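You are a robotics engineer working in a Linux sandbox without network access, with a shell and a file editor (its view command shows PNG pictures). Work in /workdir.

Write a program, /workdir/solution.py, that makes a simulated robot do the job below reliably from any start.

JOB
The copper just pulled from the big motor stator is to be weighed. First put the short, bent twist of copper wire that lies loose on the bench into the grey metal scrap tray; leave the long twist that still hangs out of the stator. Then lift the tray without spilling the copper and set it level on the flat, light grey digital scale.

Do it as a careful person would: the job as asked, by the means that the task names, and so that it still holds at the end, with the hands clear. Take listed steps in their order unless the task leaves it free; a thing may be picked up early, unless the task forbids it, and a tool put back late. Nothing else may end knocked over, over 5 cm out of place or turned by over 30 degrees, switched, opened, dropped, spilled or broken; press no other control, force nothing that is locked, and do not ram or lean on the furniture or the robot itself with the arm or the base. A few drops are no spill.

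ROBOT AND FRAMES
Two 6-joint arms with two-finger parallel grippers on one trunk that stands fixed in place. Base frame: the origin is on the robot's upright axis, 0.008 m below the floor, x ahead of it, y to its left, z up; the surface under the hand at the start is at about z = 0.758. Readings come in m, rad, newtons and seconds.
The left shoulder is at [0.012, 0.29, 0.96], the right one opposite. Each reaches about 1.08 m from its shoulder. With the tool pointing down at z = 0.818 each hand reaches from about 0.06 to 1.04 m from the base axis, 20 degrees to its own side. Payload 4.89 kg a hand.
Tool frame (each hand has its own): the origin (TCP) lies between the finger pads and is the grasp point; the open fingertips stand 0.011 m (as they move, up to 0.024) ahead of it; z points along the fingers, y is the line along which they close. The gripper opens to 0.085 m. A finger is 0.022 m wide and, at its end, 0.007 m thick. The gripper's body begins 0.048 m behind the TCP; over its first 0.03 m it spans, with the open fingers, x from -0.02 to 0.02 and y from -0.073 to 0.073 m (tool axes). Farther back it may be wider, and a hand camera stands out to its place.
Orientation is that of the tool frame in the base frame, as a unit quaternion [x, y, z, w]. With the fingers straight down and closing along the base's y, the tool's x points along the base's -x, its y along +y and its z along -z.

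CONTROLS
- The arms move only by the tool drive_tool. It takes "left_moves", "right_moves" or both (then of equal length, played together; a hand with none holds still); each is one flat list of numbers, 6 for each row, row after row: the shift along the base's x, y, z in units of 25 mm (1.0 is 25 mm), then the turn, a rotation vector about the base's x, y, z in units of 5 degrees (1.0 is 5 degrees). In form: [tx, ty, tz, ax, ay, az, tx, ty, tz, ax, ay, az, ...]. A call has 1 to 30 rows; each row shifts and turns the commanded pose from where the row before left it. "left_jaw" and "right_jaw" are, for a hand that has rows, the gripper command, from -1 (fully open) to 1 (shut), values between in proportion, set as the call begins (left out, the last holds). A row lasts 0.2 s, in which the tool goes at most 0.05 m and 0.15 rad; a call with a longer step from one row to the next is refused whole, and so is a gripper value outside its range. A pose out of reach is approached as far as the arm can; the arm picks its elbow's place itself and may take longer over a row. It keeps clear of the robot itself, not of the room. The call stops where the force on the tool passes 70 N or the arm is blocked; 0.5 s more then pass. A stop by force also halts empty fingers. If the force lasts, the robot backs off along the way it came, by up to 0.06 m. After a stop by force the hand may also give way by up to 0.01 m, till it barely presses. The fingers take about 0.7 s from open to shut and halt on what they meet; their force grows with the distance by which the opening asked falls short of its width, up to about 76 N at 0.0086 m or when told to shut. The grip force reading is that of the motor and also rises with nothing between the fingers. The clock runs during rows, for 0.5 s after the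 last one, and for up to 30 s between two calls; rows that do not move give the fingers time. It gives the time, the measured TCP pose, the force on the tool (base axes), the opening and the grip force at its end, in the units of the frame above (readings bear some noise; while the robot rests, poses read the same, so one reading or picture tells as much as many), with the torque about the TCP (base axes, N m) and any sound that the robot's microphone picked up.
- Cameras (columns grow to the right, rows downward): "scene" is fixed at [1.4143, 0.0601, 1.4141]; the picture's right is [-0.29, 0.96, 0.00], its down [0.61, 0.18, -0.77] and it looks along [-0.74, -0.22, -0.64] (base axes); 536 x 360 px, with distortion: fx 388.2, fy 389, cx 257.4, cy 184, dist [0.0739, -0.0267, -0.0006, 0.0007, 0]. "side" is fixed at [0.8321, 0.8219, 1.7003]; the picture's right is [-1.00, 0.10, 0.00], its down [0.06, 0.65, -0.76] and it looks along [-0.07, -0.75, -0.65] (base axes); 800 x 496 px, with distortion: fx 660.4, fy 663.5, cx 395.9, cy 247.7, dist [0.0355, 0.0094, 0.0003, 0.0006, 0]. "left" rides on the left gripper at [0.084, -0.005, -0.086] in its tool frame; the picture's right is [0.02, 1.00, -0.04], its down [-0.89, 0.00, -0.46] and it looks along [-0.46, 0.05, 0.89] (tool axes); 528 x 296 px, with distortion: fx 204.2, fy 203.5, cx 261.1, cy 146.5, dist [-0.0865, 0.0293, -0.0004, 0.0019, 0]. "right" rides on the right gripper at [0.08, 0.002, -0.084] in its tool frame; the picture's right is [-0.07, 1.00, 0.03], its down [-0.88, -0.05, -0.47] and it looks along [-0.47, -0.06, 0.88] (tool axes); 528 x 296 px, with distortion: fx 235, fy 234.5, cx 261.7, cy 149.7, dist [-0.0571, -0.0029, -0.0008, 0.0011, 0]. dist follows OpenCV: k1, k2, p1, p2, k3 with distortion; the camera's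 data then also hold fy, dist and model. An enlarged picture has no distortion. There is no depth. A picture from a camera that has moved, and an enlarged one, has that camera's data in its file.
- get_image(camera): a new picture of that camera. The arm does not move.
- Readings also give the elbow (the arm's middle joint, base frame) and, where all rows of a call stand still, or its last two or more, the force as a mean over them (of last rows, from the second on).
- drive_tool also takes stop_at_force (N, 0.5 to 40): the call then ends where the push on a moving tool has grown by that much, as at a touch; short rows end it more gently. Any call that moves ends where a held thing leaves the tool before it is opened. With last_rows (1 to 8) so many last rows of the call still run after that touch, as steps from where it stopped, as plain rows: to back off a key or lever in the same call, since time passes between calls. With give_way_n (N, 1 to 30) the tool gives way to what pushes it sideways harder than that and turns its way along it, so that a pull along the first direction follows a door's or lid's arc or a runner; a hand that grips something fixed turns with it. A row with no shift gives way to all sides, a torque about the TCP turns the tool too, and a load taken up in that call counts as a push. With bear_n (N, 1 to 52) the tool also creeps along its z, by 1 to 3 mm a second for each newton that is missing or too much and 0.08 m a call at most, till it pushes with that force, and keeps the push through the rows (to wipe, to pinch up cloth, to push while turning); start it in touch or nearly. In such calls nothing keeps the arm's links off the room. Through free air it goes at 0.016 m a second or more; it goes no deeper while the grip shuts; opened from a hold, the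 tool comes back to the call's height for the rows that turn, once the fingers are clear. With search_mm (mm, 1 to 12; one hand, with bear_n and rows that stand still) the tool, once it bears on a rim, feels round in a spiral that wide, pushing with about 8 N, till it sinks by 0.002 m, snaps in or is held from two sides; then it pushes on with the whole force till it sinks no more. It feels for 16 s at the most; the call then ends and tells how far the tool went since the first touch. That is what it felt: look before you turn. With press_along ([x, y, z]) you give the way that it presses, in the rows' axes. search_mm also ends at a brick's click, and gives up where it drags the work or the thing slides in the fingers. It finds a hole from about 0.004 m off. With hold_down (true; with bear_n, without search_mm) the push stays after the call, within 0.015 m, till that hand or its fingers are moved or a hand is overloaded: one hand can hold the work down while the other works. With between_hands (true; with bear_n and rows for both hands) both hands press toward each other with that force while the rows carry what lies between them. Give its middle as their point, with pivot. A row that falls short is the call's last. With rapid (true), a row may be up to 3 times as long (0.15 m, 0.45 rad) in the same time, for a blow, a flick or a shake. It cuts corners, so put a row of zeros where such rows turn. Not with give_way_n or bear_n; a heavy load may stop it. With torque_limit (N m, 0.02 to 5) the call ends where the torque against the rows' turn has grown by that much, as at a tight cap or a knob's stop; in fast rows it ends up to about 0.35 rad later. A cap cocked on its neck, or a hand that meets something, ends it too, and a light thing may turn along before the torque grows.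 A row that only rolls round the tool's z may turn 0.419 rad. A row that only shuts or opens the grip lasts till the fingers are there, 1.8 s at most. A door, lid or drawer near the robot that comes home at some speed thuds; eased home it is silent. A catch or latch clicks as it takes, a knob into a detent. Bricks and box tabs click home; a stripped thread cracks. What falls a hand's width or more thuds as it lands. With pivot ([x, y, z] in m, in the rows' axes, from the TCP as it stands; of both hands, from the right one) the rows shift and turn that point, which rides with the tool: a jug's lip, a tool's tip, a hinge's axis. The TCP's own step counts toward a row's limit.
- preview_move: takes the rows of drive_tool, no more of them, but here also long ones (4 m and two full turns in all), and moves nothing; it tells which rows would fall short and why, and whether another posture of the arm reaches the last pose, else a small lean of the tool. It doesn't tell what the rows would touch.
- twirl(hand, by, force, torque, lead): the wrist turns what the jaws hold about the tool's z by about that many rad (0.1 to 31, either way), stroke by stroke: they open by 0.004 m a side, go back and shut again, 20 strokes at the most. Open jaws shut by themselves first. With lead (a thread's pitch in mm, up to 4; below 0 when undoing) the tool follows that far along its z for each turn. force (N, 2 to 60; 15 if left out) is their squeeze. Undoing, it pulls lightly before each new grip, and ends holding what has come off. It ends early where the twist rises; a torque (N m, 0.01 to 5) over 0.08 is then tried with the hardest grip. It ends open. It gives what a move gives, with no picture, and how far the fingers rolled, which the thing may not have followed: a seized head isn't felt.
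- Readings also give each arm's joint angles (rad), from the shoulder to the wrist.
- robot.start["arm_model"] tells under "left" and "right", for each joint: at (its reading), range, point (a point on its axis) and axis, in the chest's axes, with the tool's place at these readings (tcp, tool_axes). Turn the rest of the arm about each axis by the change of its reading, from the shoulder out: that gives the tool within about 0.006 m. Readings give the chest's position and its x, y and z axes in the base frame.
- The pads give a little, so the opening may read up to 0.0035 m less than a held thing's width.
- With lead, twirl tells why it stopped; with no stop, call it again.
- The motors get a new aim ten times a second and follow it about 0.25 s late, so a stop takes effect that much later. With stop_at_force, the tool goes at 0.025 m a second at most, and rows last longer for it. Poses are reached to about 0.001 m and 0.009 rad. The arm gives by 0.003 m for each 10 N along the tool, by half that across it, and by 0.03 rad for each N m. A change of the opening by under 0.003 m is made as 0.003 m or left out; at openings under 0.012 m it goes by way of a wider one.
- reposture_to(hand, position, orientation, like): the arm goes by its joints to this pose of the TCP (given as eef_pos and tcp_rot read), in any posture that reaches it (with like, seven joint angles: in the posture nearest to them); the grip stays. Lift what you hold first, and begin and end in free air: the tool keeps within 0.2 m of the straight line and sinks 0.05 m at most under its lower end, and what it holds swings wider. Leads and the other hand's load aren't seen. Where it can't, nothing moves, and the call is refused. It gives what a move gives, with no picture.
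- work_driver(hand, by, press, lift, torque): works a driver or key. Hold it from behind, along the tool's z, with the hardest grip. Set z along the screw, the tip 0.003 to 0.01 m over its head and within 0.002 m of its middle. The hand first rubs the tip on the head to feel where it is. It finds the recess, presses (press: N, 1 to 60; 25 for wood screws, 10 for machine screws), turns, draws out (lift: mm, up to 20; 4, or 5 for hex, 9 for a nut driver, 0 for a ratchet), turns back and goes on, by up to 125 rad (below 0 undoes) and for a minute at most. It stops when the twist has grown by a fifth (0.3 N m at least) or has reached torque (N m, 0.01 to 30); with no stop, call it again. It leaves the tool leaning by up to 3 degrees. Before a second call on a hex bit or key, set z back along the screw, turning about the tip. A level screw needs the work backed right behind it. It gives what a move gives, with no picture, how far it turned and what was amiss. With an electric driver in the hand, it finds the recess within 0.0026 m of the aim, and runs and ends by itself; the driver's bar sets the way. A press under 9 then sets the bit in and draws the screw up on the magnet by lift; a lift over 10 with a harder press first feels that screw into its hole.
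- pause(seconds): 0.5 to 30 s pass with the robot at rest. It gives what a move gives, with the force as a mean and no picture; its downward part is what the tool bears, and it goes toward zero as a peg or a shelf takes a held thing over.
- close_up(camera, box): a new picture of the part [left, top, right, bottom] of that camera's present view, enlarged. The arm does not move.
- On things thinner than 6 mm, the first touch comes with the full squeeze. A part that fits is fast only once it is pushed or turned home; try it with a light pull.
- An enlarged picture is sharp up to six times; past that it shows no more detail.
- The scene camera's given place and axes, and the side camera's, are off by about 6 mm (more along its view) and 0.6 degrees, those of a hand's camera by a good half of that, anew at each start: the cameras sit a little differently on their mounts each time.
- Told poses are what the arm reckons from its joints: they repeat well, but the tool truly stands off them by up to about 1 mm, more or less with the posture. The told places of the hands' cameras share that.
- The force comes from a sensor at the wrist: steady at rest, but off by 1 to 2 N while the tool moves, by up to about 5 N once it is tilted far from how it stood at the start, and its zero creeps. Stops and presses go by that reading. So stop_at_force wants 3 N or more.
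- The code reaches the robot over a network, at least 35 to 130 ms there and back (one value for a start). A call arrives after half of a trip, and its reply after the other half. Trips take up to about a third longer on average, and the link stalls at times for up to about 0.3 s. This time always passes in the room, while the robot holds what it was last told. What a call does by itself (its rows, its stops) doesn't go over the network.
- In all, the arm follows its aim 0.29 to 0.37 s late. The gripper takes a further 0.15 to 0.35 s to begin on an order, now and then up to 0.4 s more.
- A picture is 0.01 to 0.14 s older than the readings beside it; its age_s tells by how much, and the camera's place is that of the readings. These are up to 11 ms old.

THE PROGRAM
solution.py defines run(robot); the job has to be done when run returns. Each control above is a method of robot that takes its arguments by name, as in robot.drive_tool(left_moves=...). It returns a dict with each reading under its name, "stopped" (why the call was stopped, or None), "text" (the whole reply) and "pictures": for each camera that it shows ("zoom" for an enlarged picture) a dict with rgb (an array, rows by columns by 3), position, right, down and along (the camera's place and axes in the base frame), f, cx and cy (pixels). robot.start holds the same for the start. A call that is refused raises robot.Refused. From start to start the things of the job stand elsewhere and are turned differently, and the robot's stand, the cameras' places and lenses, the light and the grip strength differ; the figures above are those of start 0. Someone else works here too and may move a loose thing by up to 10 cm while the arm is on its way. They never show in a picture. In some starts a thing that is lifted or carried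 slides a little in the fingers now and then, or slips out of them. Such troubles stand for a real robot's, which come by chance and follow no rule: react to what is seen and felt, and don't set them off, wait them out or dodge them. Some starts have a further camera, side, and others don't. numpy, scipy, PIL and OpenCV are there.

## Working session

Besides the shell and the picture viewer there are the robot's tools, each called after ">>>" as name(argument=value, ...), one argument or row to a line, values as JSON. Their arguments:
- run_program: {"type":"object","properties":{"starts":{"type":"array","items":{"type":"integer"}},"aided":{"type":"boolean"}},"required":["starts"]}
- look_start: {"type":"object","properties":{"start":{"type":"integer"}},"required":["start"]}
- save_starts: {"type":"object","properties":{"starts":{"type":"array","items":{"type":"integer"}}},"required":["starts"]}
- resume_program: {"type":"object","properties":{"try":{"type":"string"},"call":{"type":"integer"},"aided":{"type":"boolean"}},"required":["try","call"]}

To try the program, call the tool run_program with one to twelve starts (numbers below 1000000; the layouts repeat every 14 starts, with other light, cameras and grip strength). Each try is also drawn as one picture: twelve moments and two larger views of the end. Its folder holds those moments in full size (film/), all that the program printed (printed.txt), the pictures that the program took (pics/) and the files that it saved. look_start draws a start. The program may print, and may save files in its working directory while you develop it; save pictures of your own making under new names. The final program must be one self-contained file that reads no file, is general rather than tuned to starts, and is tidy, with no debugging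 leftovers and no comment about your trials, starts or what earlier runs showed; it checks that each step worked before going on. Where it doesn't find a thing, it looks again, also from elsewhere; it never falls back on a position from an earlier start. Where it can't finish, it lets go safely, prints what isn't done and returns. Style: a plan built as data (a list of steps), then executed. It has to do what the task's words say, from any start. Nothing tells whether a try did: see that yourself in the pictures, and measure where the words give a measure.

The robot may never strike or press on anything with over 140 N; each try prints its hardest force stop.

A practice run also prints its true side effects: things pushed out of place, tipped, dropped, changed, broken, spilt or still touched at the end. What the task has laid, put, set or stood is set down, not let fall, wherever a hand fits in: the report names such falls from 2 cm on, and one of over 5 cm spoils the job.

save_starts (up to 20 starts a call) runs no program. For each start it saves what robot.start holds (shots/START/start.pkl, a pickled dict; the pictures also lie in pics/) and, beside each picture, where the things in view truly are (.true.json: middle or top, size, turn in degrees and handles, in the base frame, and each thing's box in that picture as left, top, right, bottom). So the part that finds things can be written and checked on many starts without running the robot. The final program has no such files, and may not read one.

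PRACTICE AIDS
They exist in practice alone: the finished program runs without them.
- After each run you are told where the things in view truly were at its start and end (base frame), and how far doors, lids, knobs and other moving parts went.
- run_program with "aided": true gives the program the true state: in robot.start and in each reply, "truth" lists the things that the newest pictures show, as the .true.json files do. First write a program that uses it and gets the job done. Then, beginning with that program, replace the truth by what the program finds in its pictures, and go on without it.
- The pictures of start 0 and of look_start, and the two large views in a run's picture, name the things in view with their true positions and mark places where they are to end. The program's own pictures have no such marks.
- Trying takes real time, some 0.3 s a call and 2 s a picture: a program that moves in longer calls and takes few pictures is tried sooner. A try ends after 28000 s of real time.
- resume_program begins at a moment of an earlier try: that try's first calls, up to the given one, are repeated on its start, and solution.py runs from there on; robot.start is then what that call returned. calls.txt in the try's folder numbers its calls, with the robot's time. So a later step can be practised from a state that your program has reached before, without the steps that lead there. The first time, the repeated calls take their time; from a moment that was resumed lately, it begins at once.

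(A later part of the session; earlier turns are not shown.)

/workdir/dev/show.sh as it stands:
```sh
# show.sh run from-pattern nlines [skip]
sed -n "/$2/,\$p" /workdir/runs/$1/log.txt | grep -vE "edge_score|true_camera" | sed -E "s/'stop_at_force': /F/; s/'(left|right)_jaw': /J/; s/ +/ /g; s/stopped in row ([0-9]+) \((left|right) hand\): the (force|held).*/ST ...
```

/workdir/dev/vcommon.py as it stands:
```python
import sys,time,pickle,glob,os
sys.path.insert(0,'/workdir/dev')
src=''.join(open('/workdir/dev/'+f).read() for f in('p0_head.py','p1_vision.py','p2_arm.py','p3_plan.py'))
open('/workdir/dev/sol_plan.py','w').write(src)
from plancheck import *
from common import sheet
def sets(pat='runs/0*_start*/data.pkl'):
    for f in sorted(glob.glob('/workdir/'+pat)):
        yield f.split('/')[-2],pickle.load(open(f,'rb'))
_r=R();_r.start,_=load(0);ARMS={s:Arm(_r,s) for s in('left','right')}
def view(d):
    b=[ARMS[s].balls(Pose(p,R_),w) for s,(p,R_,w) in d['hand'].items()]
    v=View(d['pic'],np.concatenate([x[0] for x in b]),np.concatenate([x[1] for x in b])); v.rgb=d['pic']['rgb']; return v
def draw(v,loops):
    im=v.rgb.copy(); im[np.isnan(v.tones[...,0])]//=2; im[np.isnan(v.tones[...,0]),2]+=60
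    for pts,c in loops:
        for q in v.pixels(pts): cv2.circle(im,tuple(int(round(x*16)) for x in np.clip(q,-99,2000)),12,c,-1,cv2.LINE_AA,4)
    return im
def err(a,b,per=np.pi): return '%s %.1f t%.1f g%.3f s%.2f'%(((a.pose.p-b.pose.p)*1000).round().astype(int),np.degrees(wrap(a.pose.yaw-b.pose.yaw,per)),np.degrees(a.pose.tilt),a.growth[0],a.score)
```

```bash
cd /workdir; ls runs/025_start8088 runs/025_start8088/film; cat runs/025_start8088/printed.txt; sh dev/show.sh 026_start8088 "STEP grip the tray" 170 | cut -c1-150
```

```text
runs/025_start8088:
calls.txt
film
film.png
pics
printed.txt
solution.py

runs/025_start8088/film:
00_0s.png
01_40s.png
02_69s.png
03_119s.png
04_156s.png
05_224s.png
06_285s.png
07_396s.png
08_492s.png
09_680s.png
10_800s.png
11_903s.png
lift the tray level: the left hand did not get there (stopped in row 9 (left hand): the held thing left the tool; the commanded pose is now the measured one)
lift the tray level: the left hand did not get there (stopped in row 8 (left hand): the held thing left the tool; the commanded pose is now the measured one)
carry it over the scale: the hand does not bear the tray
carry it over the scale: the hand does not bear the tray
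lift the tray level: the tray did not come off the bench
lift the tray level: the tray did not come off the bench
lift the tray level: the tray did not come off the bench
lift the tray level: the tray did not come off the bench
carry it over the scale: the hand does not bear the tray
carry it over the scale: the tray has slipped in the fingers
lift the tray level: the tray did not come off the bench
lift the tray level: the tray did not come off the bench
Not done: lift the tray level; carry it over the scale; set it down; see it level on the scale; take the hand away
STEP grip the tray's wall
 69 t135 30 {} [0.003 0.9248 0.8453] lean24 w 0.0851 0.1 [0.3 0.7 0.9] 
 70 t137 3 {J0.15} [0.0033 0.9247 0.8452] lean24 w 0.0361 0.0 [0.6 0.1 -0.3] 
 fit_thing [0.123 0.9793 0.7437] y132.6 t0.1 s0.69 ERR [0. 0. 0.] tt 0 low 0.743
 find_box [0.4178 0.6064 0.7437] y120.0 t0.0 s0.97 ; [0.3218 0.7224 0.7437] y136.0 t0.0 g1.000 s0.06 
 74 t139 1 {} [0.0071 0.9199 0.8332] lean24 w 0.0361 0.1 [0.9 0.3 0.3] 
 75 t141 6 {F6.0} [0.0156 0.911 0.8057] lean24 w 0.0361 0.0 [0.2 0.8 1.5] 
 76 t143 3 {J0.53} [0.0156 0.911 0.8057] lean24 w 0.02 0.1 [0.2 0.7 1.7] 
 77 t148 27 {F4.0} [0.0243 0.9003 0.7727] lean24 w 0.02 0.0 [0.7 0.4 1.6] STOP21 force
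 78 t149 1 {} [0.0244 0.9002 0.7738] lean24 w 0.02 0.1 [0.2 -0.1 0.9] 
 79 pause [0.2 -0.3 0.9] [0.07 0.09 0.02] 0.02 0.0
 80 t152 3 {J1.0} [0.0246 0.9004 0.7738] lean24 w 0.0029 18.9 [1.4 1.5 1.4] 
 81 pause [1.8 1.4 1.0] [0.09 0.1 -0.05] 0.0029 19.4
STEP lift the tray level
 82 t154 3 {F20} [0.0249 0.9001 0.7775] lean24 w 0.0029 19.1 [0.8 0.9 -6.3] 
 83 t155 2 {F20} [0.0244 0.9001 0.7766] lean24 w 0.0055 21.0 [0.7 -0.4 -9.0] 
 84 t156 2 {F20} [0.0248 0.8997 0.7767] lean25 w 0.0092 22.0 [0.7 0.2 -8.8] 
 85 t157 2 {F20} [0.0254 0.9002 0.7772] lean27 w 0.0132 21.3 [0.1 -0.2 -10.1] 
 86 t158 2 {F20} [0.025 0.8998 0.7782] lean30 w 0.0176 21.1 [0.5 -0.5 -10.5] 
 87 t160 2 {F20} [0.0247 0.8996 0.7787] lean33 w 0.0211 21.9 [0.1 -0.4 -10.6] 
 88 t161 2 {F20} [0.0241 0.8998 0.7793] lean36 w 0.0249 22.5 [-1.1 0.7 -12.6] 
 89 t162 2 {F20} [0.0243 0.8994 0.7813] lean40 w 0.0268 23.1 [-1.4 -1.5 -6.8] 
 90 t163 2 {F20} [0.0227 0.8984 0.7834] lean44 w 0.0288 23.1 [0.7 -0.7 -5.1] 
 91 t164 2 {F20} [0.0216 0.8974 0.7847] lean48 w 0.0304 22.8 [-1.3 -2.6 -4.9] 
 92 t165 2 {F20} [0.0208 0.8963 0.7861] lean53 w 0.0319 22.9 [-2.4 -3.7 -4.6] 
 93 t167 4 {F20} [0.0221 0.8973 0.7938] lean46 w 0.022 22.9 [-2.3 -3.2 -4.2] 
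 fit_thing [0.1275 0.9812 0.7437] y132.6 t0.0 s0.70 ERR [-1. 0. 0.] tt 0 low 0.743
 find_box [0.4178 0.6064 0.7437] y120.0 t0.0 s0.97 ; [0.3378 0.7264 0.7437] y128.0 t0.0 g1.000 s0.12 
 97 t170 9 {F20} [0.0182 0.8968 0.8297] lean47 w 0.0 18.5 [-1.2 -0.7 -1.4] STOP9 held
SETBACK lift the tray level the hand did not get there (STOP9 held
 98 pause [-0.7 -0.6 -1.2] [0.08 -0.16 0.07] 0.0 18.7
 99 t174 7 {} [0.0186 0.8963 0.9037] lean47 w 0.0 18.6 [0.1 0.3 -0.7] 
STEP find the tray
 101 t177 12 {} [0.139 1.0344 1.086] lean20 w 0.0 18.0 [1.0 -1.0 1.0] 
 102 t179 3 {J-1.0} [0.1389 1.0344 1.0859] lean20 w 0.0851 0.1 [1.0 -0.9 1.1] 
 find_box [0.1355 0.9852 0.7437] y132.0 t0.0 s0.76 ; [0.1315 0.9172 0.7437] y44.0 t0.0 g1.000 s0.20 
 fit_thing [0.1327 0.9846 0.7435] y133.2 t0.0 s0.67 ERR [-0. 1. 0.] tt 0 low 0.743
 find_box [0.1315 0.9852 0.7527] y132.0 t0.0 s0.46 ; [0.1795 0.9292 0.7527] y140.0 t0.0 g1.000 s0.18 
 fit_thing [0.1328 0.9845 0.7435] y133.2 t0.0 s0.67 ERR [-0. 1. 0.] tt 0 low 0.743
 find_box [0.1475 0.9732 0.7617] y136.0 t0.0 s0.33 ; [0.2115 0.8972 0.7617] y144.0 t0.0 g1.000 s0.19 
 fit_thing [0.144 0.9698 0.7603] y133.2 t1.5 s0.44 ERR [ 10. -14. 17.] tt 0 low 0.743
 find_twist [0.1278 0.9735 0.7465] y72.0 t0.0 s0.91 
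STEP find the scale
 108 t191 30 {} [0.263 0.6144 1.1377] lean17 w 0.0851 0.1 [1.3 -0.9 0.3] 
 109 t195 14 {} [0.4712 0.6221 1.0559] lean20 w 0.0851 0.1 [1.4 -0.6 0.9] 
 find_box [0.4198 0.6044 0.7437] y120.0 t0.0 s0.94 ; [0.2638 0.3644 0.7437] y56.0 t0.0 g1.000 s0.12 
 fit_thing [0.42 0.6045 0.7437] y120.0 t0.0 s0.90 
 find_clutter n=283 
STEP grip the tray's wall
 112 t204 27 {} [0.013 0.9287 0.8459] lean24 w 0.0851 0.0 [0.5 0.5 1.0] 
 113 t206 3 {J0.15} [0.0133 0.9285 0.8459] lean24 w 0.0361 0.0 [0.7 0.6 0.3] 
 fit_thing [0.1332 0.9843 0.7436] y133.1 t0.1 s0.69 ERR [0. 0. 0.] tt 0 low 0.743
 find_box [0.418 0.6065 0.7437] y120.0 t0.0 s0.97 ; [0.322 0.7225 0.7437] y136.0 t0.0 g1.000 s0.06 
 117 t208 1 {} [0.0179 0.9251 0.8323] lean24 w 0.0361 0.0 [0.0 -0.4 0.5] 
 118 t210 7 {F6.0} [0.0257 0.9156 0.8051] lean24 w 0.0361 0.0 [0.6 -0.2 0.8] 
 119 t212 3 {J0.53} [0.0256 0.9157 0.805] lean24 w 0.02 0.0 [0.5 -0.3 0.8] 
 120 t216 27 {F4.0} [0.0354 0.9054 0.7729] lean24 w 0.02 0.0 [0.0 -0.1 2.0] STOP20 force
 121 t217 1 {} [0.0353 0.9054 0.774] lean24 w 0.02 0.1 [0.4 -0.3 0.6] 
 122 pause [0.3 -0.1 0.6] [0.02 0.08 0.01] 0.02 0.0
 123 t220 3 {J1.0} [0.0354 0.9055 0.774] lean24 w 0.0029 18.8 [1.1 0.8 0.6] 
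 124 pause [1.0 1.0 0.7] [-0.1 0.01 -0.04] 0.0029 19.1
STEP lift the tray level
 125 t223 3 {F20} [0.0349 0.905 0.7779] lean24 w 0.0029 18.5 [0.7 0.3 -5.0] 
 126 t224 2 {F20} [0.0349 0.9049 0.7768] lean24 w 0.0053 21.4 [-0.9 -3.1 -9.0] 
 127 t225 2 {F20} [0.035 0.905 0.7777] lean25 w 0.0088 22.0 [-0.4 -2.1 -9.7] 
 128 t226 2 {F20} [0.0354 0.905 0.7774] lean27 w 0.0123 22.5 [-1.2 -2.5 -10.5] 
 129 t227 2 {F20} [0.0352 0.9048 0.7782] lean29 w 0.0167 21.8 [-0.3 -2.2 -10.2] 
 130 t228 2 {F20} [0.0356 0.9045 0.779] lean33 w 0.0209 22.7 [-0.5 -2.6 -11.1] 
 131 t230 2 {F20} [0.0345 0.904 0.7795] lean35 w 0.0244 22.7 [-1.3 -0.9 -12.9] 
 132 t231 2 {F20} [0.0336 0.9043 0.7814] lean40 w 0.0264 22.9 [-1.1 -2.2 -9.1] 
 133 t232 2 {F20} [0.0328 0.9032 0.783] lean44 w 0.0288 22.6 [-1.8 -1.4 -7.1] 
 134 t233 2 {F20} [0.0319 0.9025 0.7848] lean48 w 0.0299 22.6 [-1.3 -3.8 -6.0] 
 135 t234 3 {F20} [0.0328 0.9034 0.7928] lean44 w 0.0216 22.5 [-2.7 -2.7 -6.9] 
 fit_thing [0.1371 0.9868 0.7436] y132.9 t0.0 s0.69 ERR [ 0. -0. 0.] tt 0 low 0.743
 find_box [0.418 0.6065 0.7437] y120.0 t0.0 s0.97 ; [0.346 0.7145 0.7437] y128.0 t0.0 g1.000 s0.11 
 139 t238 9 {F20} [0.03 0.9014 0.8341] lean44 w 0.0 18.8 [-0.7 -0.1 -0.9] STOP9 held
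SETBACK lift the tray level the hand did not get there (STOP9 held
 140 pause [-0.9 -0.3 -0.9] [0.02 -0.15 0.03] 0.0 18.5
 141 t241 7 {} [0.0303 0.901 0.9039] lean45 w 0.0 18.3 [-0.6 0.0 -1.1] 
STEP find the tray
 143 t244 11 {} [0.15 1.0361 1.0877] lean19 w 0.0 17.9 [0.8 -1.3 0.6] 
 144 t246 3 {J-1.0} [0.15 1.036 1.0875] lean19 w 0.0847 0.0 [1.1 -0.8 1.0] 
 find_box [0.1411 0.9868 0.7437] y132.0 t0.0 s0.74 ; [0.1611 1.0708 0.7437] y44.0 t0.0 g1.000 s0.19 
 fit_thing [0.1413 0.9891 0.7436] y133.4 t0.1 s0.69 ERR [-1. 0. 0.] tt 0 low 0.743
 find_box [0.1411 0.9908 0.7527] y132.0 t0.0 s0.45 ; [0.1851 0.9308 0.7527] y140.0 t0.0 g1.000 s0.20 
 fit_thing [0.1414 0.9892 0.7436] y133.4 t0.1 s0.69 ERR [-1. 0. 0.] tt 0 low 0.743
 find_box [0.1571 0.9788 0.7617] y136.0 t0.0 s0.33 ; [0.0211 1.2988 0.7617] y124.0 t0.0 g1.000 s0.06 
 fit_thing [0.1517 0.9738 0.7608] y133.5 t1.0 s0.48 ERR [ 9. -15. 17.] tt 0 low 0.743
 find_twist [0.1334 0.9772 0.7466] y72.0 t0.0 s0.91 
STEP find the scale
 150 t259 30 {} [0.2695 0.6116 1.1365] lean18 w 0.0847 0.0 [0.8 -0.7 0.6] 
 151 t262 13 {} [0.472 0.6217 1.0564] lean20 w 0.0847 0.0 [1.0 -1.3 -0.3] 
 find_box [0.42 0.6045 0.7437] y120.0 t0.0 s0.92 ; [0.264 0.3685 0.7437] y56.0 t0.0 g1.000 s0.11 
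 fit_thing [0.4195 0.6044 0.7437] y119.9 t0.0 s0.90 
 find_clutter n=268 
STEP grip the tray's wall
 154 t272 30 {} [0.0224 0.9333 0.8467] lean24 w 0.0847 0.1 [1.0 0.5 0.5] 
 155 t274 3 {J0.15} [0.0225 0.9332 0.8468] lean24 w 0.0363 0.1 [0.0 0.0 0.4] 
 fit_thing [0.1416 0.9889 0.7435] y133.3 t0.1 s0.69 ERR [-0. -0. 0.] tt 0 low 0.743
 find_box [0.4175 0.6064 0.7437] y120.0 t0.0 s0.97 ; [0.3335 0.7304 0.7437] y128.0 t0.0 g1.000 s0.06 
 159 t276 1 {} [0.0269 0.9292 0.8323] lean24 w 0.0363 0.0 [0.1 0.4 0.7] 
 160 t278 6 {F6.0} [0.0349 0.9206 0.8043] lean24 w 0.0363 0.1 [0.4 0.2 1.7] 
 161 t280 3 {J0.53} [0.0349 0.9205 0.8042] lean24 w 0.0196 0.0 [0.3 0.3 1.5] 
 162 t284 27 {F4.0} [0.0437 0.9093 0.773] lean24 w 0.0196 0.1 [0.7 -0.3 0.9] STOP21 force
 163 t285 1 {} [0.0435 0.9095 0.7737] lean24 w 0.0196 0.1 [0.3 -0.3 0.3] 
 164 pause [0.4 -0.1 0.4] [0.02 0.1 0.0] 0.0196 0.0
 165 t288 3 {J1.0} [0.0437 0.9096 0.7738] lean24 w 0.0029 18.7 [0.6 -0.5 0.9] 
 166 pause [0.4 -0.4 0.8] [0.03 0.14 0.03] 0.0029 18.8
STEP lift the tray level
 167 t291 3 {F20} [0.0443 0.9096 0.7778] lean24 w 0.0033 19.2 [-0.4 0.5 -5.0] 
 168 t292 2 {F20} [0.0443 0.9088 0.7766] lean24 w 0.0055 21.2 [-0.3 -0.8 -8.3] 
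 169 t293 2 {F20} [0.0443 0.909 0.7773] lean25 w 0.0092 22.0 [-0.4 -1.8 -9.5] 
 170 t294 2 {F20} [0.0446 0.9093 0.7778] lean27 w 0.0128 22.7 [-0.8 -0.9 -10.2] 
 171 t295 2 {F20} [0.0442 0.9093 0.7783] lean30 w 0.0172 22.3 [-0.3 -3.4 -9.8] 
 172 t296 2 {F20} [0.0439 0.9093 0.7788] lean33 w 0.0209 22.6 [-0.6 -1.1 -11.0] 
 173 t298 2 {F20} [0.0427 0.9091 0.7797] lean36 w 0.0249 22.5 [-2.0 -1.8 -12.5] 
 174 t299 2 {F20} [0.0427 0.9086 0.7814] lean40 w 0.0264 22.7 [-1.3 -1.3 -8.8] 
 175 t300 2 {F20} [0.042 0.9075 0.783] lean44 w 0.0288 22.8 [-2.1 -2.5 -6.2] 
 176 t301 2 {F20} [0.0407 0.9069 0.785] lean48 w 0.0304 22.5 [-3.3 -3.1 -4.1] 
 177 t302 2 {F20} [0.0395 0.906 0.7862] lean53 w 0.0319 22.6 [-2.8 -3.8 -2.6] 
 178 t304 4 {F20} [0.0412 0.9074 0.7942] lean46 w 0.0216 22.7 [-4.5 -3.4 -6.5] 
 fit_thing [0.1461 0.992 0.7436] y133.4 t0.1 s0.68 ERR [0. 0. 0.] tt 0 low 0.743
 find_box [0.4175 0.6064 0.7437] y120.0 t0.0 s0.97 ; [0.3415 0.7184 0.7437] y128.0 t0.0 g1.000 s0.12 
 182 t307 9 {F20} [0.0377 0.9056 0.8277] lean47 w 0.0 18.8 [-1.6 0.3 -1.6] STOP8 held
SETBACK lift the tray level the hand did not get there (STOP8 held
 183 pause [-1.4 0.5 -1.6] [-0.02 -0.28 -0.06] 0.0 18.6
 184 t311 8 {} [0.0377 0.9054 0.9035] lean47 w 0.0 19.0 [-1.6 0.6 -0.8] 
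STEP find the tray
 186 t314 12 {} [0.1578 1.0376 1.0873] lean18 w 0.0 18.7 [0.9 -0.6 1.2] 
 187 t316 3 {J-1.0} [0.1578 1.0374 1.0871] lean18 w 0.0851 0.0 [0.9 -0.3 0.2] 
 find_box [0.1541 0.996 0.7437] y132.0 t0.0 s0.70 ; [0.1661 1.072 0.7437] y44.0 t0.0 g1.000 s0.21 
 fit_thing [0.1517 0.9955 0.7436] y133.9 t0.0 s0.67 ERR [-0. 0. 0.] tt 0 low 0.743
 find_box [0.1541 1. 0.7527] y132.0 t0.0 s0.45 ; [0.2381 0.912 0.7527] y132.0 t0.0 g1.000 s0.18 
 fit_thing [0.1516 0.9955 0.7436] y133.9 t0.0 s0.67 ERR [-0. 0. 0.] tt 0 low 0.743
 find_box [0.1661 0.98 0.7617] y132.0 t0.0 s0.33 ; [0.2381 0.9 0.7617] y132.0 t0.0 g1.000 s0.19 
 fit_thing [0.1677 0.9792 0.7504] y133.8 t1.5 s0.50 ERR [ 15. -16. 7.] tt 0 low 0.743
 find_twist [0.1417 0.9825 0.7466] y72.0 t0.0 s0.90 
STEP find the scale
 193 t328 30 {} [0.2529 0.6166 1.1349] lean19 w 0.0851 0.0 [0.8 -0.6 1.0] 
 194 t331 12 {} [0.4368 0.6539 1.0563] lean19 w 0.0851 0.1 [0.6 -0.9 1.0] 
 find_box [0.4195 0.6044 0.7437] y120.0 t0.0 s0.94 ; [0.2395 0.3884 0.7437] y4.0 t0.0 g1.000 s0.11 
 fit_thing [0.4197 0.6046 0.7437] y120.0 t0.0 s0.90 
 find_clutter n=279 
STEP grip the tray's wall
 197 t340 24 {} [0.0469 0.9243 0.8499] lean12 w 0.0851 0.0 [0.5 -0.3 0.3] 
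 198 t342 3 {J0.15} [0.0473 0.9242 0.8499] lean12 w 0.0361 0.1 [0.8 -0.8 -0.1] 
 fit_thing [0.152 0.9951 0.7436] y133.9 t0.1 s0.67 ERR [0. 0. 0.] tt 0 low 0.743
 find_box [0.4177 0.6066 0.7437] y120.0 t0.0 s0.96 ; [0.1937 0.8706 0.7437] y52.0 t0.0 g1.000 s0.06 
 202 t344 1 {} [0.0492 0.9221 0.8362] lean12 w 0.0361 0.1 [0.7 -0.2 0.3] 
 203 t346 7 {F6.0} [0.0536 0.9181 0.8064] lean12 w 0.0361 0.1 [-0.3 0.3 1.1] 
 204 t348 3 {J0.53} [0.0536 0.9181 0.8064] lean12 w 0.02 0.1 [-0.1 0.4 1.2] 
 205 t353 27 {F4.0} [0.0589 0.9122 0.7723] lean12 w 0.02 0.0 [-0.1 -0.1 1.6] STOP20 force
 206 t354 1 {} [0.0588 0.9119 0.7733] lean12 w 0.02 0.0 [-0.3 -0.1 0.2] 
 207 pause [-0.3 -0.4 0.3] [0.06 -0.03 0.03] 0.02 0.0
 208 t356 3 {J1.0} [0.0586 0.9117 0.7732] lean12 w 0.0029 19.2 [-1.1 -1.7 0.5] 
 209 pause [-1.1 -1.7 0.5] [-0.01 0.03 0.08] 0.0029 18.8
STEP lift the tray level
 210 t359 3 {F20} [0.0589 0.9117 0.7766] lean12 w 0.0029 19.3 [-0.6 0.4 -6.6] 
 211 t360 2 {F20} [0.0584 0.9116 0.7764] lean12 w 0.0055 21.3 [-0.9 -2.6 -8.9] 
 212 t361 2 {F20} [0.0585 0.9114 0.776] lean15 w 0.0088 22.7 [-1.6 -2.2 -9.9] 
 213 t362 2 {F20} [0.0586 0.9114 0.777] lean18 w 0.0128 21.7 [-1.6 -3.1 -9.3] 
 214 t363 2 {F20} [0.0581 0.9116 0.7776] lean22 w 0.0172 20.7 [-0.8 -2.9 -10.5] 
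 215 t364 2 {F20} [0.0572 0.911 0.7784] lean26 w 0.0209 21.1 [-1.8 -2.4 -11.3] 
 216 t366 2 {F20} [0.0574 0.9108 0.7785] lean30 w 0.0244 22.5 [-1.7 -2.7 -11.6] 
 217 t367 2 {F20} [0.0567 0.9102 0.7797] lean34 w 0.0275 22.9 [-2.1 -1.6 -13.0] 
 218 t368 2 {F20} [0.0561 0.9103 0.7812] lean39 w 0.0297 22.6 [-2.9 -1.7 -12.0] 
 219 t369 2 {F20} [0.0551 0.9092 0.7817] lean44 w 0.0304 23.1 [-1.1 0.2 -13.1] 
 220 t371 3 {F20} [0.0553 0.9098 0.7925] lean41 w 0.0308 22.6 [-0.1 0.0 -13.2] 
 fit_thing [0.1549 0.9949 0.7598] y133.7 t0.3 s0.41 ERR [-4. 11. -5.] tt 3 low 0.758
 find_box [0.4177 0.6066 0.7437] y120.0 t0.0 s0.97 ; [0.3497 0.7106 0.7437] y128.0 t0.0 g1.000 s0.19 
```

```bash
cd /workdir; cat dev/pc2.py; cat dev/fake.py; sh dev/show.sh 026_start8088 "STEP grip the tray" 260 170 | grep -vE "find_box|find_twist|clutter" | cut -c1-130
```

```text
from vcommon import *
import sol_plan, inspect
def lever_gap(arm,poses,tray0,scale):
    F=tray0.pose
    if F.to_local(scale.pose.p)[0,0]<0: F=F@Pose.level((0,0,0),np.pi)
    L=F.to_base(np.linspace((0.68,0.015,0.146),(0.93,-0.1,0.205),20))
    c,r=arm.balls(poses,0.03)
    return (norm(c[...,None,:]-L).min(-1)-r).min()-0.015
if __name__=='__main__':
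  for n in map(int,sys.argv[1:]) if sys.argv[1:] else range(14):
    r=R();r.start,T=load(n);arms=[Arm(r,s) for s in('left','right')]
    tray,scale,twist,stator,z=things(T)
    cu=Thing(tray.pose@Pose.level((0,-.01,.003),1.),np.ones(3),1).at(TWIST_LINE)
    B=tray_berths(tray,scale,stator,[]); out='%d'%n
    for b in (0.75,0.4,0.1):
        t=time.time()
        extra=[Pose(scale.pose.p,frame(UP,scale.pose.p-tray.pose.p))]
        o=next(tray_carries(arms,tray,cu,B,z+CARRY,stator,*extra,b),None)
        if o:
            a,g,route=o; out+=' | %s lean%.0f off%.0f turn%.0f room%.0f v%.0f lever%.0f %.1fs'%(a.side[0],np.degrees(np.pi-g.tilt),1000*norm((scale.pose.to_local(route.p[-1])-PAN_MIDDLE)[0,:2]),np.degrees(wrap(route.yaw[-1]-route.yaw[0])),1000*tray_room(route,tray,stator)[3:].min(),1000*np.abs(tray.pose.to_local(route.p)[:,1]).max(),1000*lever_gap(a,(route@banked(g,b)).shifted(-.02*UP),tray,scale),time.time()-t)
        else: out+=' | NONE'
    print(out)
# kinematic stand-in for quick planning checks
import sys,time; sys.path.insert(0,'/workdir')
from common import load
import numpy as np, solution as S
from scipy.spatial.transform import Rotation as Ro
class Fake:
    def __init__(s,n):
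        s.start,T=load(n); s.start['truth']=list(T.values()); s.st=dict(s.start)
    def preview_move(s,**k): return {'text':''}
    def pause(s,**k): return dict(s.st)
    def close_up(s,**k): return {'pictures':{'zoom':None}}
    def drive_tool(s,**k):
        for h in('left','right'):
            for r in np.reshape(k.get(h+'_moves',[]),(-1,6)):
                assert np.linalg.norm(r[:3])*.025<=.05 and np.linalg.norm(r[3:])*np.radians(5)<=.15
                s.st[h+'_eef_pos']=s.st[h+'_eef_pos']+r[:3]*.025; s.st[h+'_tcp_rot']=(Ro.from_rotvec(r[3:]*np.radians(5))*Ro.from_quat(s.st[h+'_tcp_rot'])).as_quat(); s.st['time']+=.2
        return dict(s.st)
for n in range(14):
    t=time.time();print('==',n);S.run(Fake(n));print('cpu',round(time.time()-t,1))
 224 t374 5 {F20} [0.0524 0.9097 0.8163] lean41 w 0.0308 23.1 [-0.9 -0.2 -13.4] 
 fit_thing [0.1579 0.9941 0.7867] y132.8 t0.6 s0.47 ERR [ 2. 10. -3.] tt 3 low 0.782
 228 pause [-0.9 0.0 -13.4] [-0.8 1.0 -0.02] 0.0308 23.0
STEP carry it over the scale
 229 t380 6 {F6} [0.0321 0.8655 0.8151] lean41 w 0.0308 22.9 [-0.3 0.3 -12.7] 
 230 pause [-0.5 0.4 -12.7] [-0.6 1.28 -0.02] 0.0308 22.9
 fit_thing [0.157 0.923 0.786] y118.8 t1.1 s0.47 ERR [ 6. 9. -1.] tt 3 low 0.781
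 234 t386 8 {F6} [0.0544 0.8084 0.8151] lean40 w 0.0308 23.1 [-2.0 0.3 -12.3] 
 235 pause [-2.0 0.1 -12.4] [-0.61 1.12 -0.02] 0.0308 22.6
 fit_thing [0.1778 0.8667 0.7835] y119.1 t0.2 s0.50 ERR [ 7. 8. -1.] tt 1 low 0.781
 239 t392 7 {F6} [0.0883 0.7586 0.8158] lean40 w 0.0308 22.9 [-1.0 0.3 -13.1] 
 240 pause [-0.8 0.3 -13.1] [-0.61 1.21 -0.01] 0.0308 22.2
 fit_thing [0.208 0.8123 0.7861] y117.4 t0.8 s0.63 ERR [3. 1. 1.] tt 2 low 0.781
 244 t397 7 {F6} [0.1274 0.7103 0.8151] lean39 w 0.0308 23.0 [-1.2 0.3 -13.1] 
 245 pause [-1.3 0.5 -13.0] [-0.7 1.11 -0.05] 0.0308 23.1
 fit_thing [0.2417 0.7672 0.7839] y118.4 t0.7 s0.78 ERR [-1. 0. 1.] tt 1 low 0.78
 249 t402 7 {F6} [0.1292 0.7085 0.8151] lean39 w 0.0308 23.4 [-1.0 -0.3 -12.5] 
 250 pause [-0.9 -0.1 -12.4] [-0.65 1.2 0.01] 0.0308 22.3
 fit_thing [0.2802 0.7203 0.8119] y111.4 t3.2 s0.36 ERR [ 35. -46. 29.] tt 1 low 0.78
SETBACK carry it over the scale the tray is not where it should be
 254 pause [-1.2 -0.3 -12.3] [-0.62 1.17 0.03] 0.0308 22.4
 255 t409 16 {F13.6} [0.1294 0.7086 0.8143] lean39 w 0.0308 22.9 [-1.1 0.0 -12.5] 
 256 t412 3 {J-0.2} [0.1296 0.7087 0.8141] lean39 w 0.0517 0.0 [-1.0 0.1 -0.9] 
 257 t415 13 {} [0.1298 0.7079 0.95] lean39 w 0.0517 0.1 [-0.8 0.0 -1.4] 
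STEP find the tray
 259 t418 14 {} [0.3152 0.7655 1.132] lean20 w 0.0517 0.1 [0.7 -0.3 0.4] 
SETBACK find the tray the hand did not get there (it fell short)
 260 pause [0.3 -0.6 0.6] [0.1 0.03 -0.03] 0.0517 0.1
STEP survey the bench
 265 t424 18 {} [0.0838 0.688 1.2484] lean34 w 0.0517 0.0 [-1.0 1.0 -1.0] 
 266 t426 3 {J-1.0} [0.0837 0.6878 1.2475] lean34 w 0.0851 0.1 [-0.8 0.7 -0.8] 
 269 t434 14 {} [0.3065 0.6956 1.4513] lean8 w 0.0851 0.0 [-0.2 -0.2 -0.1] 
STEP find the stator
 272 t442 12 {} [0.2787 0.5515 1.2837] lean26 w 0.0851 0.1 [0.5 -0.6 -0.5] 
 find_stator [0.4884 0.8542 0.75 ] y-120.0 t0.0 s0.46 
 275 t446 11 {} [0.2884 0.7399 1.3074] lean26 w 0.0851 0.0 [-0.6 -0.6 -0.6] 
 278 t450 17 {} [0.5927 0.5461 1.2376] lean48 w 0.0851 0.1 [0.0 -1.9 -1.7] 
 find_stator [0.4884 0.873 0.75 ] y-115.4 t0.0 s0.31 
 find_stator [0.4922 0.8742 0.75 ] y-112.0 t0.0 s0.22 
STEP find the tray
 281 t456 20 {} [0.2387 0.8197 1.0858] lean20 w 0.0851 0.1 [0.8 -1.3 0.9] 
 fit_thing [0.2419 0.7644 0.7551] y118.9 t3.7 s0.73 ERR [-0. -0. 2.] tt 4 low 0.743
 fit_thing [0.2419 0.7642 0.7552] y118.9 t3.7 s0.73 ERR [ 0. -0. 2.] tt 4 low 0.743
 fit_thing [0.2419 0.7644 0.7552] y118.9 t3.7 s0.73 ERR [ 0. -0. 2.] tt 4 low 0.743
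STEP find the scale
 287 t464 9 {} [0.4385 0.6518 1.056] lean20 w 0.0851 0.1 [0.7 -0.1 0.4] 
 fit_thing [0.4197 0.604 0.7437] y120.0 t0.0 s0.86 
STEP grip the tray's wall
 290 t470 18 {} [0.1131 0.7383 0.8584] lean22 w 0.0851 0.0 [0.9 -1.1 0.9] 
 291 t472 3 {J0.15} [0.1133 0.7382 0.8584] lean22 w 0.0361 0.1 [1.0 -1.2 1.1] 
 fit_thing [0.2421 0.7642 0.7551] y118.9 t3.8 s0.81 ERR [ 0. -0. 2.] tt 4 low 0.743
 295 t474 1 {} [0.116 0.7336 0.8436] lean22 w 0.0361 0.1 [0.0 -0.5 0.7] 
 296 t477 7 {F6.0} [0.1218 0.7238 0.8151] lean22 w 0.0361 0.0 [0.1 -0.3 0.7] 
 297 t478 3 {J0.53} [0.1218 0.7238 0.815] lean22 w 0.02 0.0 [0.1 0.0 1.0] 
 298 t483 27 {F4.0} [0.1291 0.7125 0.7826] lean22 w 0.02 0.0 [-0.1 0.1 1.4] STOP20 force
 299 t484 1 {} [0.1292 0.7126 0.7837] lean22 w 0.02 0.0 [-0.5 0.1 0.9] 
 300 pause [-0.7 0.0 0.8] [0.01 -0.05 0.04] 0.02 0.1
 301 t487 3 {J1.0} [0.129 0.7125 0.7836] lean21 w 0.0029 19.0 [0.8 1.1 4.0] 
 302 pause [0.7 -0.4 5.1] [-0.1 0.08 0.03] 0.0029 19.2
STEP lift the tray level
 303 t489 3 {F20} [0.1289 0.7124 0.7878] lean22 w 0.0033 18.7 [-0.1 0.9 -5.3] 
 304 t490 2 {F20} [0.1291 0.712 0.7867] lean22 w 0.0055 20.9 [1.0 0.9 -8.9] 
 305 t491 2 {F20} [0.1291 0.7129 0.7873] lean23 w 0.0092 21.3 [0.3 0.0 -10.0] 
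 306 t492 2 {F20} [0.1283 0.713 0.7874] lean25 w 0.0136 20.4 [0.0 -0.1 -9.9] 
 307 t494 2 {F20} [0.1287 0.712 0.7877] lean28 w 0.0176 19.7 [0.3 0.5 -10.0] 
 308 t495 2 {F20} [0.1279 0.7126 0.789] lean31 w 0.0216 21.0 [0.1 -0.6 -10.7] 
 309 t496 2 {F20} [0.1279 0.7119 0.7901] lean35 w 0.0249 22.0 [-0.4 -0.5 -11.3] 
 310 t497 2 {F20} [0.1269 0.7118 0.7909] lean39 w 0.0284 22.3 [-0.8 -0.6 -11.4] 
 311 t498 2 {F20} [0.1267 0.7112 0.7912] lean43 w 0.0312 22.5 [-0.4 -0.3 -9.2] 
 312 t499 2 {F20} [0.125 0.7109 0.7944] lean48 w 0.0293 23.1 [-0.9 -1.1 -4.1] 
 313 t501 3 {F20} [0.1261 0.7114 0.802] lean42 w 0.0216 22.6 [-1.4 0.1 -8.0] 
 fit_thing [0.2471 0.7654 0.7551] y118.6 t3.8 s0.77 ERR [-1. 0. 1.] tt 4 low 0.743
 317 t504 6 {F20} [0.1229 0.708 0.8331] lean41 w 0.0 18.0 [0.3 0.5 -0.2] STOP6 held
SETBACK lift the tray level the hand did not get there (STOP6 held
 318 pause [0.3 0.3 0.0] [-0.03 0.06 0.0] 0.0 18.5
 319 t507 7 {} [0.1229 0.7074 0.9044] lean41 w 0.0 18.3 [-0.7 -0.2 -1.0] 
STEP find the tray
 321 t510 13 {} [0.2745 0.7961 1.0879] lean17 w 0.0 18.0 [1.0 -0.9 0.5] 
 322 t513 3 {J-1.0} [0.2743 0.796 1.0879] lean17 w 0.0851 0.1 [0.8 -1.2 0.3] 
 fit_thing [0.2536 0.7641 0.7551] y117.4 t3.8 s0.71 ERR [-0. 1. 1.] tt 4 low 0.743
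 fit_thing [0.2534 0.7636 0.7554] y117.0 t3.8 s0.73 ERR [-1. 0. 1.] tt 4 low 0.743
 fit_thing [0.2533 0.7636 0.7555] y117.0 t3.8 s0.73 ERR [-1. 0. 1.] tt 4 low 0.743
STEP find the scale
 328 t521 10 {} [0.4734 0.6277 1.0553] lean21 w 0.0851 0.2 [1.2 -0.4 0.4] 
 fit_thing [0.4199 0.6039 0.7437] y120.1 t0.0 s0.87 
STEP grip the tray's wall
 331 t527 19 {} [0.1234 0.7417 0.8577] lean22 w 0.0851 0.1 [0.6 -0.6 1.4] 
 332 t529 3 {J0.15} [0.1236 0.7416 0.8578] lean22 w 0.0356 0.0 [0.7 -0.5 1.3] 
 fit_thing [0.2537 0.7635 0.7555] y117.1 t3.9 s0.81 ERR [-0. 0. 1.] tt 4 low 0.743
 336 t531 1 {} [0.127 0.7371 0.8441] lean22 w 0.0356 0.2 [0.4 -0.8 1.0] 
 337 t533 7 {F6.0} [0.1315 0.727 0.8162] lean22 w 0.0356 0.0 [0.7 -0.1 0.2] 
 338 t535 3 {J0.53} [0.1315 0.727 0.8163] lean22 w 0.0196 0.2 [0.6 -0.2 0.1] 
 339 t540 27 {F4.0} [0.1368 0.7163 0.7825] lean22 w 0.0196 0.0 [1.0 -0.3 0.7] STOP21 force
 340 t541 1 {} [0.1367 0.7163 0.7837] lean22 w 0.0196 0.1 [1.4 -0.4 0.8] 
 341 pause [1.3 -0.5 0.8] [0.09 0.21 -0.03] 0.0196 0.0
 342 t544 3 {J1.0} [0.1369 0.7165 0.7838] lean22 w 0.0029 19.1 [1.7 0.2 0.4] 
 343 pause [1.7 -0.1 0.3] [0.14 0.33 -0.02] 0.0029 19.1
STEP lift the tray level
 344 t546 3 {F20} [0.1371 0.7163 0.7881] lean22 w 0.0033 19.0 [1.4 0.2 -5.6] 
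 345 t547 2 {F20} [0.137 0.7157 0.7869] lean22 w 0.0055 21.5 [0.7 -0.7 -9.6] 
 346 t548 2 {F20} [0.1363 0.7158 0.787] lean23 w 0.0088 21.8 [0.9 0.8 -9.3] 
 347 t549 2 {F20} [0.1365 0.716 0.7874] lean25 w 0.0132 20.4 [0.3 -0.2 -9.7] 
 348 t550 2 {F20} [0.1358 0.7163 0.789] lean28 w 0.0176 19.8 [0.7 -0.1 -9.7] 
 349 t552 2 {F20} [0.1356 0.7161 0.7893] lean31 w 0.0211 21.1 [-0.2 0.0 -10.7] 
 350 t553 2 {F20} [0.1355 0.7161 0.79] lean35 w 0.0244 22.7 [0.0 -0.1 -11.7] 
 351 t554 2 {F20} [0.135 0.7154 0.7908] lean39 w 0.0284 22.3 [-0.3 -0.1 -10.9] 
 352 t555 2 {F20} [0.1341 0.7148 0.7928] lean44 w 0.0279 21.9 [0.2 -0.7 -5.8] 
 353 t556 3 {F20} [0.1347 0.7152 0.8024] lean41 w 0.0205 23.0 [-1.4 0.2 -7.2] 
 fit_thing [0.2576 0.7636 0.7559] y116.8 t3.7 s0.77 ERR [-1. 0. 1.] tt 4 low 0.743
 357 t560 6 {F20} [0.131 0.7123 0.8319] lean40 w 0.0053 21.3 [-0.9 0.0 -6.9] 
 fit_thing [0.2557 0.7621 0.7682] y116.0 t1.8 s0.45 ERR [-5. 2. 11.] tt 4 low 0.743
 361 pause [-0.3 -0.2 -0.9] [0.02 -0.09 0.04] 0.0 18.8
SETBACK lift the tray level the tray did not come off the bench
 362 pause [-0.3 -0.1 -0.9] [0.0 -0.1 0.02] 0.0 18.4
 363 t564 7 {} [0.1317 0.7118 0.8392] lean40 w 0.0 18.5 [-0.1 -0.3 -0.2] STOP1 held
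STEP find the tray
 365 t567 13 {} [0.2923 0.8044 1.0859] lean20 w 0.0 18.8 [1.3 -1.1 0.9] 
 366 t570 3 {J-1.0} [0.2922 0.8045 1.0857] lean20 w 0.0847 0.1 [1.5 -1.0 0.8] 
 fit_thing [0.2646 0.7613 0.756 ] y114.6 t3.8 s0.72 ERR [-0. -0. 1.] tt 4 low 0.743
 fit_thing [0.2645 0.7611 0.756 ] y114.4 t3.8 s0.72 ERR [-0. -0. 1.] tt 4 low 0.743
 fit_thing [0.2645 0.7612 0.756 ] y114.6 t3.8 s0.72 ERR [-0. -0. 1.] tt 4 low 0.743
STEP find the scale
 372 t578 9 {} [0.4677 0.6186 1.0568] lean19 w 0.0847 0.1 [1.3 0.0 0.4] 
 fit_thing [0.4204 0.6031 0.7437] y120.0 t0.0 s0.87 
STEP grip the tray's wall
 375 t584 19 {} [0.1382 0.7358 0.8617] lean16 w 0.0847 0.1 [1.1 0.1 0.5] 
 376 t586 3 {J0.15} [0.1384 0.7358 0.8618] lean16 w 0.0361 0.0 [1.1 0.1 0.7] 
 fit_thing [0.2651 0.761 0.7561] y114.6 t4.0 s0.81 ERR [ 0. -0. 2.] tt 4 low 0.743
 380 t588 1 {} [0.1391 0.732 0.8462] lean16 w 0.0361 0.2 [1.0 -0.4 0.5] 
 381 t590 7 {F6.0} [0.1429 0.7248 0.8174] lean16 w 0.0361 0.2 [0.7 0.3 1.1] 
 382 t592 3 {J0.53} [0.1428 0.7248 0.8175] lean16 w 0.02 0.1 [0.7 0.1 1.1] 
 383 t597 27 {F4.0} [0.1465 0.716 0.7825] lean16 w 0.02 0.1 [0.4 -0.4 0.3] STOP21 force
 384 t598 1 {} [0.1466 0.7157 0.7835] lean16 w 0.02 0.0 [0.5 -0.1 -0.3] 
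 385 pause [0.4 -0.3 -0.1] [0.03 0.07 0.0] 0.02 0.1
 386 t600 3 {J1.0} [0.1469 0.7158 0.7836] lean16 w 0.0029 19.0 [2.5 -0.4 0.0] 
 387 pause [2.7 -0.3 -0.2] [0.19 0.15 0.01] 0.0029 19.1
STEP lift the tray level
 388 t602 2 {F20} [0.1471 0.7155 0.787] lean16 w 0.0029 18.9 [0.9 -0.6 -5.9] 
 389 t604 2 {F20} [0.1462 0.7156 0.7867] lean16 w 0.0059 21.6 [0.9 0.4 -9.4] 
 390 t605 2 {F20} [0.1459 0.7157 0.7872] lean18 w 0.0097 20.8 [-0.3 -0.9 -8.4] 
 391 t606 2 {F20} [0.1461 0.7158 0.7876] lean21 w 0.0141 19.3 [0.2 0.2 -9.5] 
 392 t607 2 {F20} [0.1458 0.7155 0.7878] lean24 w 0.018 19.9 [0.6 -0.6 -9.6] 
 393 t608 2 {F20} [0.1454 0.7154 0.7888] lean28 w 0.0216 20.8 [-0.7 -0.2 -10.1] 
 394 t609 2 {F20} [0.1445 0.7155 0.7894] lean32 w 0.0249 21.4 [0.1 -0.4 -11.6] 
 395 t610 2 {F20} [0.1444 0.7155 0.7906] lean37 w 0.0284 22.6 [0.4 0.5 -11.6] 
 396 t612 2 {F20} [0.1435 0.7149 0.791] lean41 w 0.0299 23.0 [-0.6 0.1 -11.6] 
 397 t613 2 {F20} [0.1423 0.7151 0.7923] lean46 w 0.0299 23.3 [-1.2 0.5 -12.3] 
 398 t614 3 {F20} [0.1423 0.715 0.8034] lean42 w 0.0304 22.9 [-0.3 -0.3 -13.0] 
 fit_thing [0.2673 0.7562 0.7761] y113.3 t3.4 s0.49 ERR [ 0. 8. -2.] tt 5 low 0.762
 402 t618 3 {F20} [0.1421 0.7162 0.8148] lean40 w 0.0304 22.7 [-0.3 0.1 -13.2] 
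 fit_thing [0.2675 0.755 0.788 ] y112.6 t0.8 s0.57 ERR [3. 2. 2.] tt 2 low 0.781
 406 pause [-0.2 0.2 -13.2] [-0.44 1.29 0.0] 0.0299 22.8
STEP carry it over the scale
 407 t623 5 {F6} [0.1533 0.6824 0.8121] lean39 w 0.0304 23.0 [-0.7 0.3 -12.6] 
 408 pause [-0.8 0.2 -12.7] [-0.45 1.28 0.02] 0.0304 22.7
 fit_thing [0.2759 0.7192 0.7821] y109.7 t1.3 s0.78 ERR [-1. 0. 2.] tt 1 low 0.778
 412 t627 5 {F6} [0.185 0.6862 0.8169] lean38 w 0.0304 22.4 [-0.5 0.2 -11.8] 
 413 pause [-0.7 -0.1 -11.8] [-0.02 1.43 0.04] 0.0304 22.5
 fit_thing [0.3124 0.6869 0.7844] y93.3 t0.4 s0.80 ERR [ 0. -0. 2.] tt 1 low 0.781
 417 t632 6 {F6} [0.2306 0.7039 0.8166] lean38 w 0.0304 22.4 [-0.1 0.2 -11.2] 
 418 pause [0.0 0.0 -11.3] [0.41 1.49 0.02] 0.0304 22.5
 fit_thing [0.3526 0.6689 0.7839] y76.5 t0.4 s0.83 ERR [-1. -0. 1.] tt 0 low 0.781
 422 t638 6 {F6} [0.2774 0.7055 0.8167] lean38 w 0.0304 22.9 [-0.1 0.0 -10.5] 
 423 pause [-0.1 -0.1 -10.6] [0.86 1.34 0.03] 0.0304 22.7
 fit_thing [0.3843 0.6375 0.7836] y59.9 t0.1 s0.82 ERR [-1. 1. 2.] tt 0 low 0.781
STEP set it down
 427 t642 1 {F20} [0.2797 0.7066 0.8167] lean38 w 0.0304 22.5 [0.2 0.0 -10.5] 
 428 t646 25 {F7.86} [0.2785 0.7068 0.7955] lean38 w 0.0304 22.4 [-0.8 0.3 -8.0] STOP19 force
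 429 t648 3 {J-0.19} [0.2796 0.7059 0.7954] lean38 w 0.0508 0.1 [0.9 0.3 1.3] 
 430 t652 10 {} [0.2796 0.7067 0.9034] lean38 w 0.0508 0.1 [-0.1 -0.1 1.3] 
STEP see it level on the scale
 432 t655 12 {} [0.4174 0.6632 1.0874] lean17 w 0.0508 0.1 [0.8 -0.5 0.7] 
 433 t657 3 {J-1.0} [0.4172 0.6632 1.0875] lean17 w 0.0851 0.1 [1.0 -0.3 0.6] 
 fit_thing [0.3868 0.6382 0.7637] y60.2 t0.6 s0.79 ERR [-0. 0. 2.] tt 0 low 0.761
 fit_thing [0.3869 0.6382 0.7637] y60.2 t0.6 s0.79 ERR [-0. 0. 2.] tt 0 low 0.761
 fit_thing [0.3869 0.6382 0.7638] y60.2 t0.6 s0.79 ERR [-0. 0. 2.] tt 0 low 0.761
STEP take the hand away
 439 t667 17 {} [0.4211 0.3571 1.229] lean30 w 0.0851 0.1 [1.3 -1.0 -0.3] 
STATORERR [14. 2.] -4 bench err 1
CAMERR [array([0.0016 0.0032]) array([0. 0.])]
END bench 0.7436963914707552 stator [0.4922 0.8742 0.75 ] y-112.0 t0.0 s0.22 scale [0.4204 0.6031 0.7437] y-60.0 t0.0 g1.001 s0.87
```

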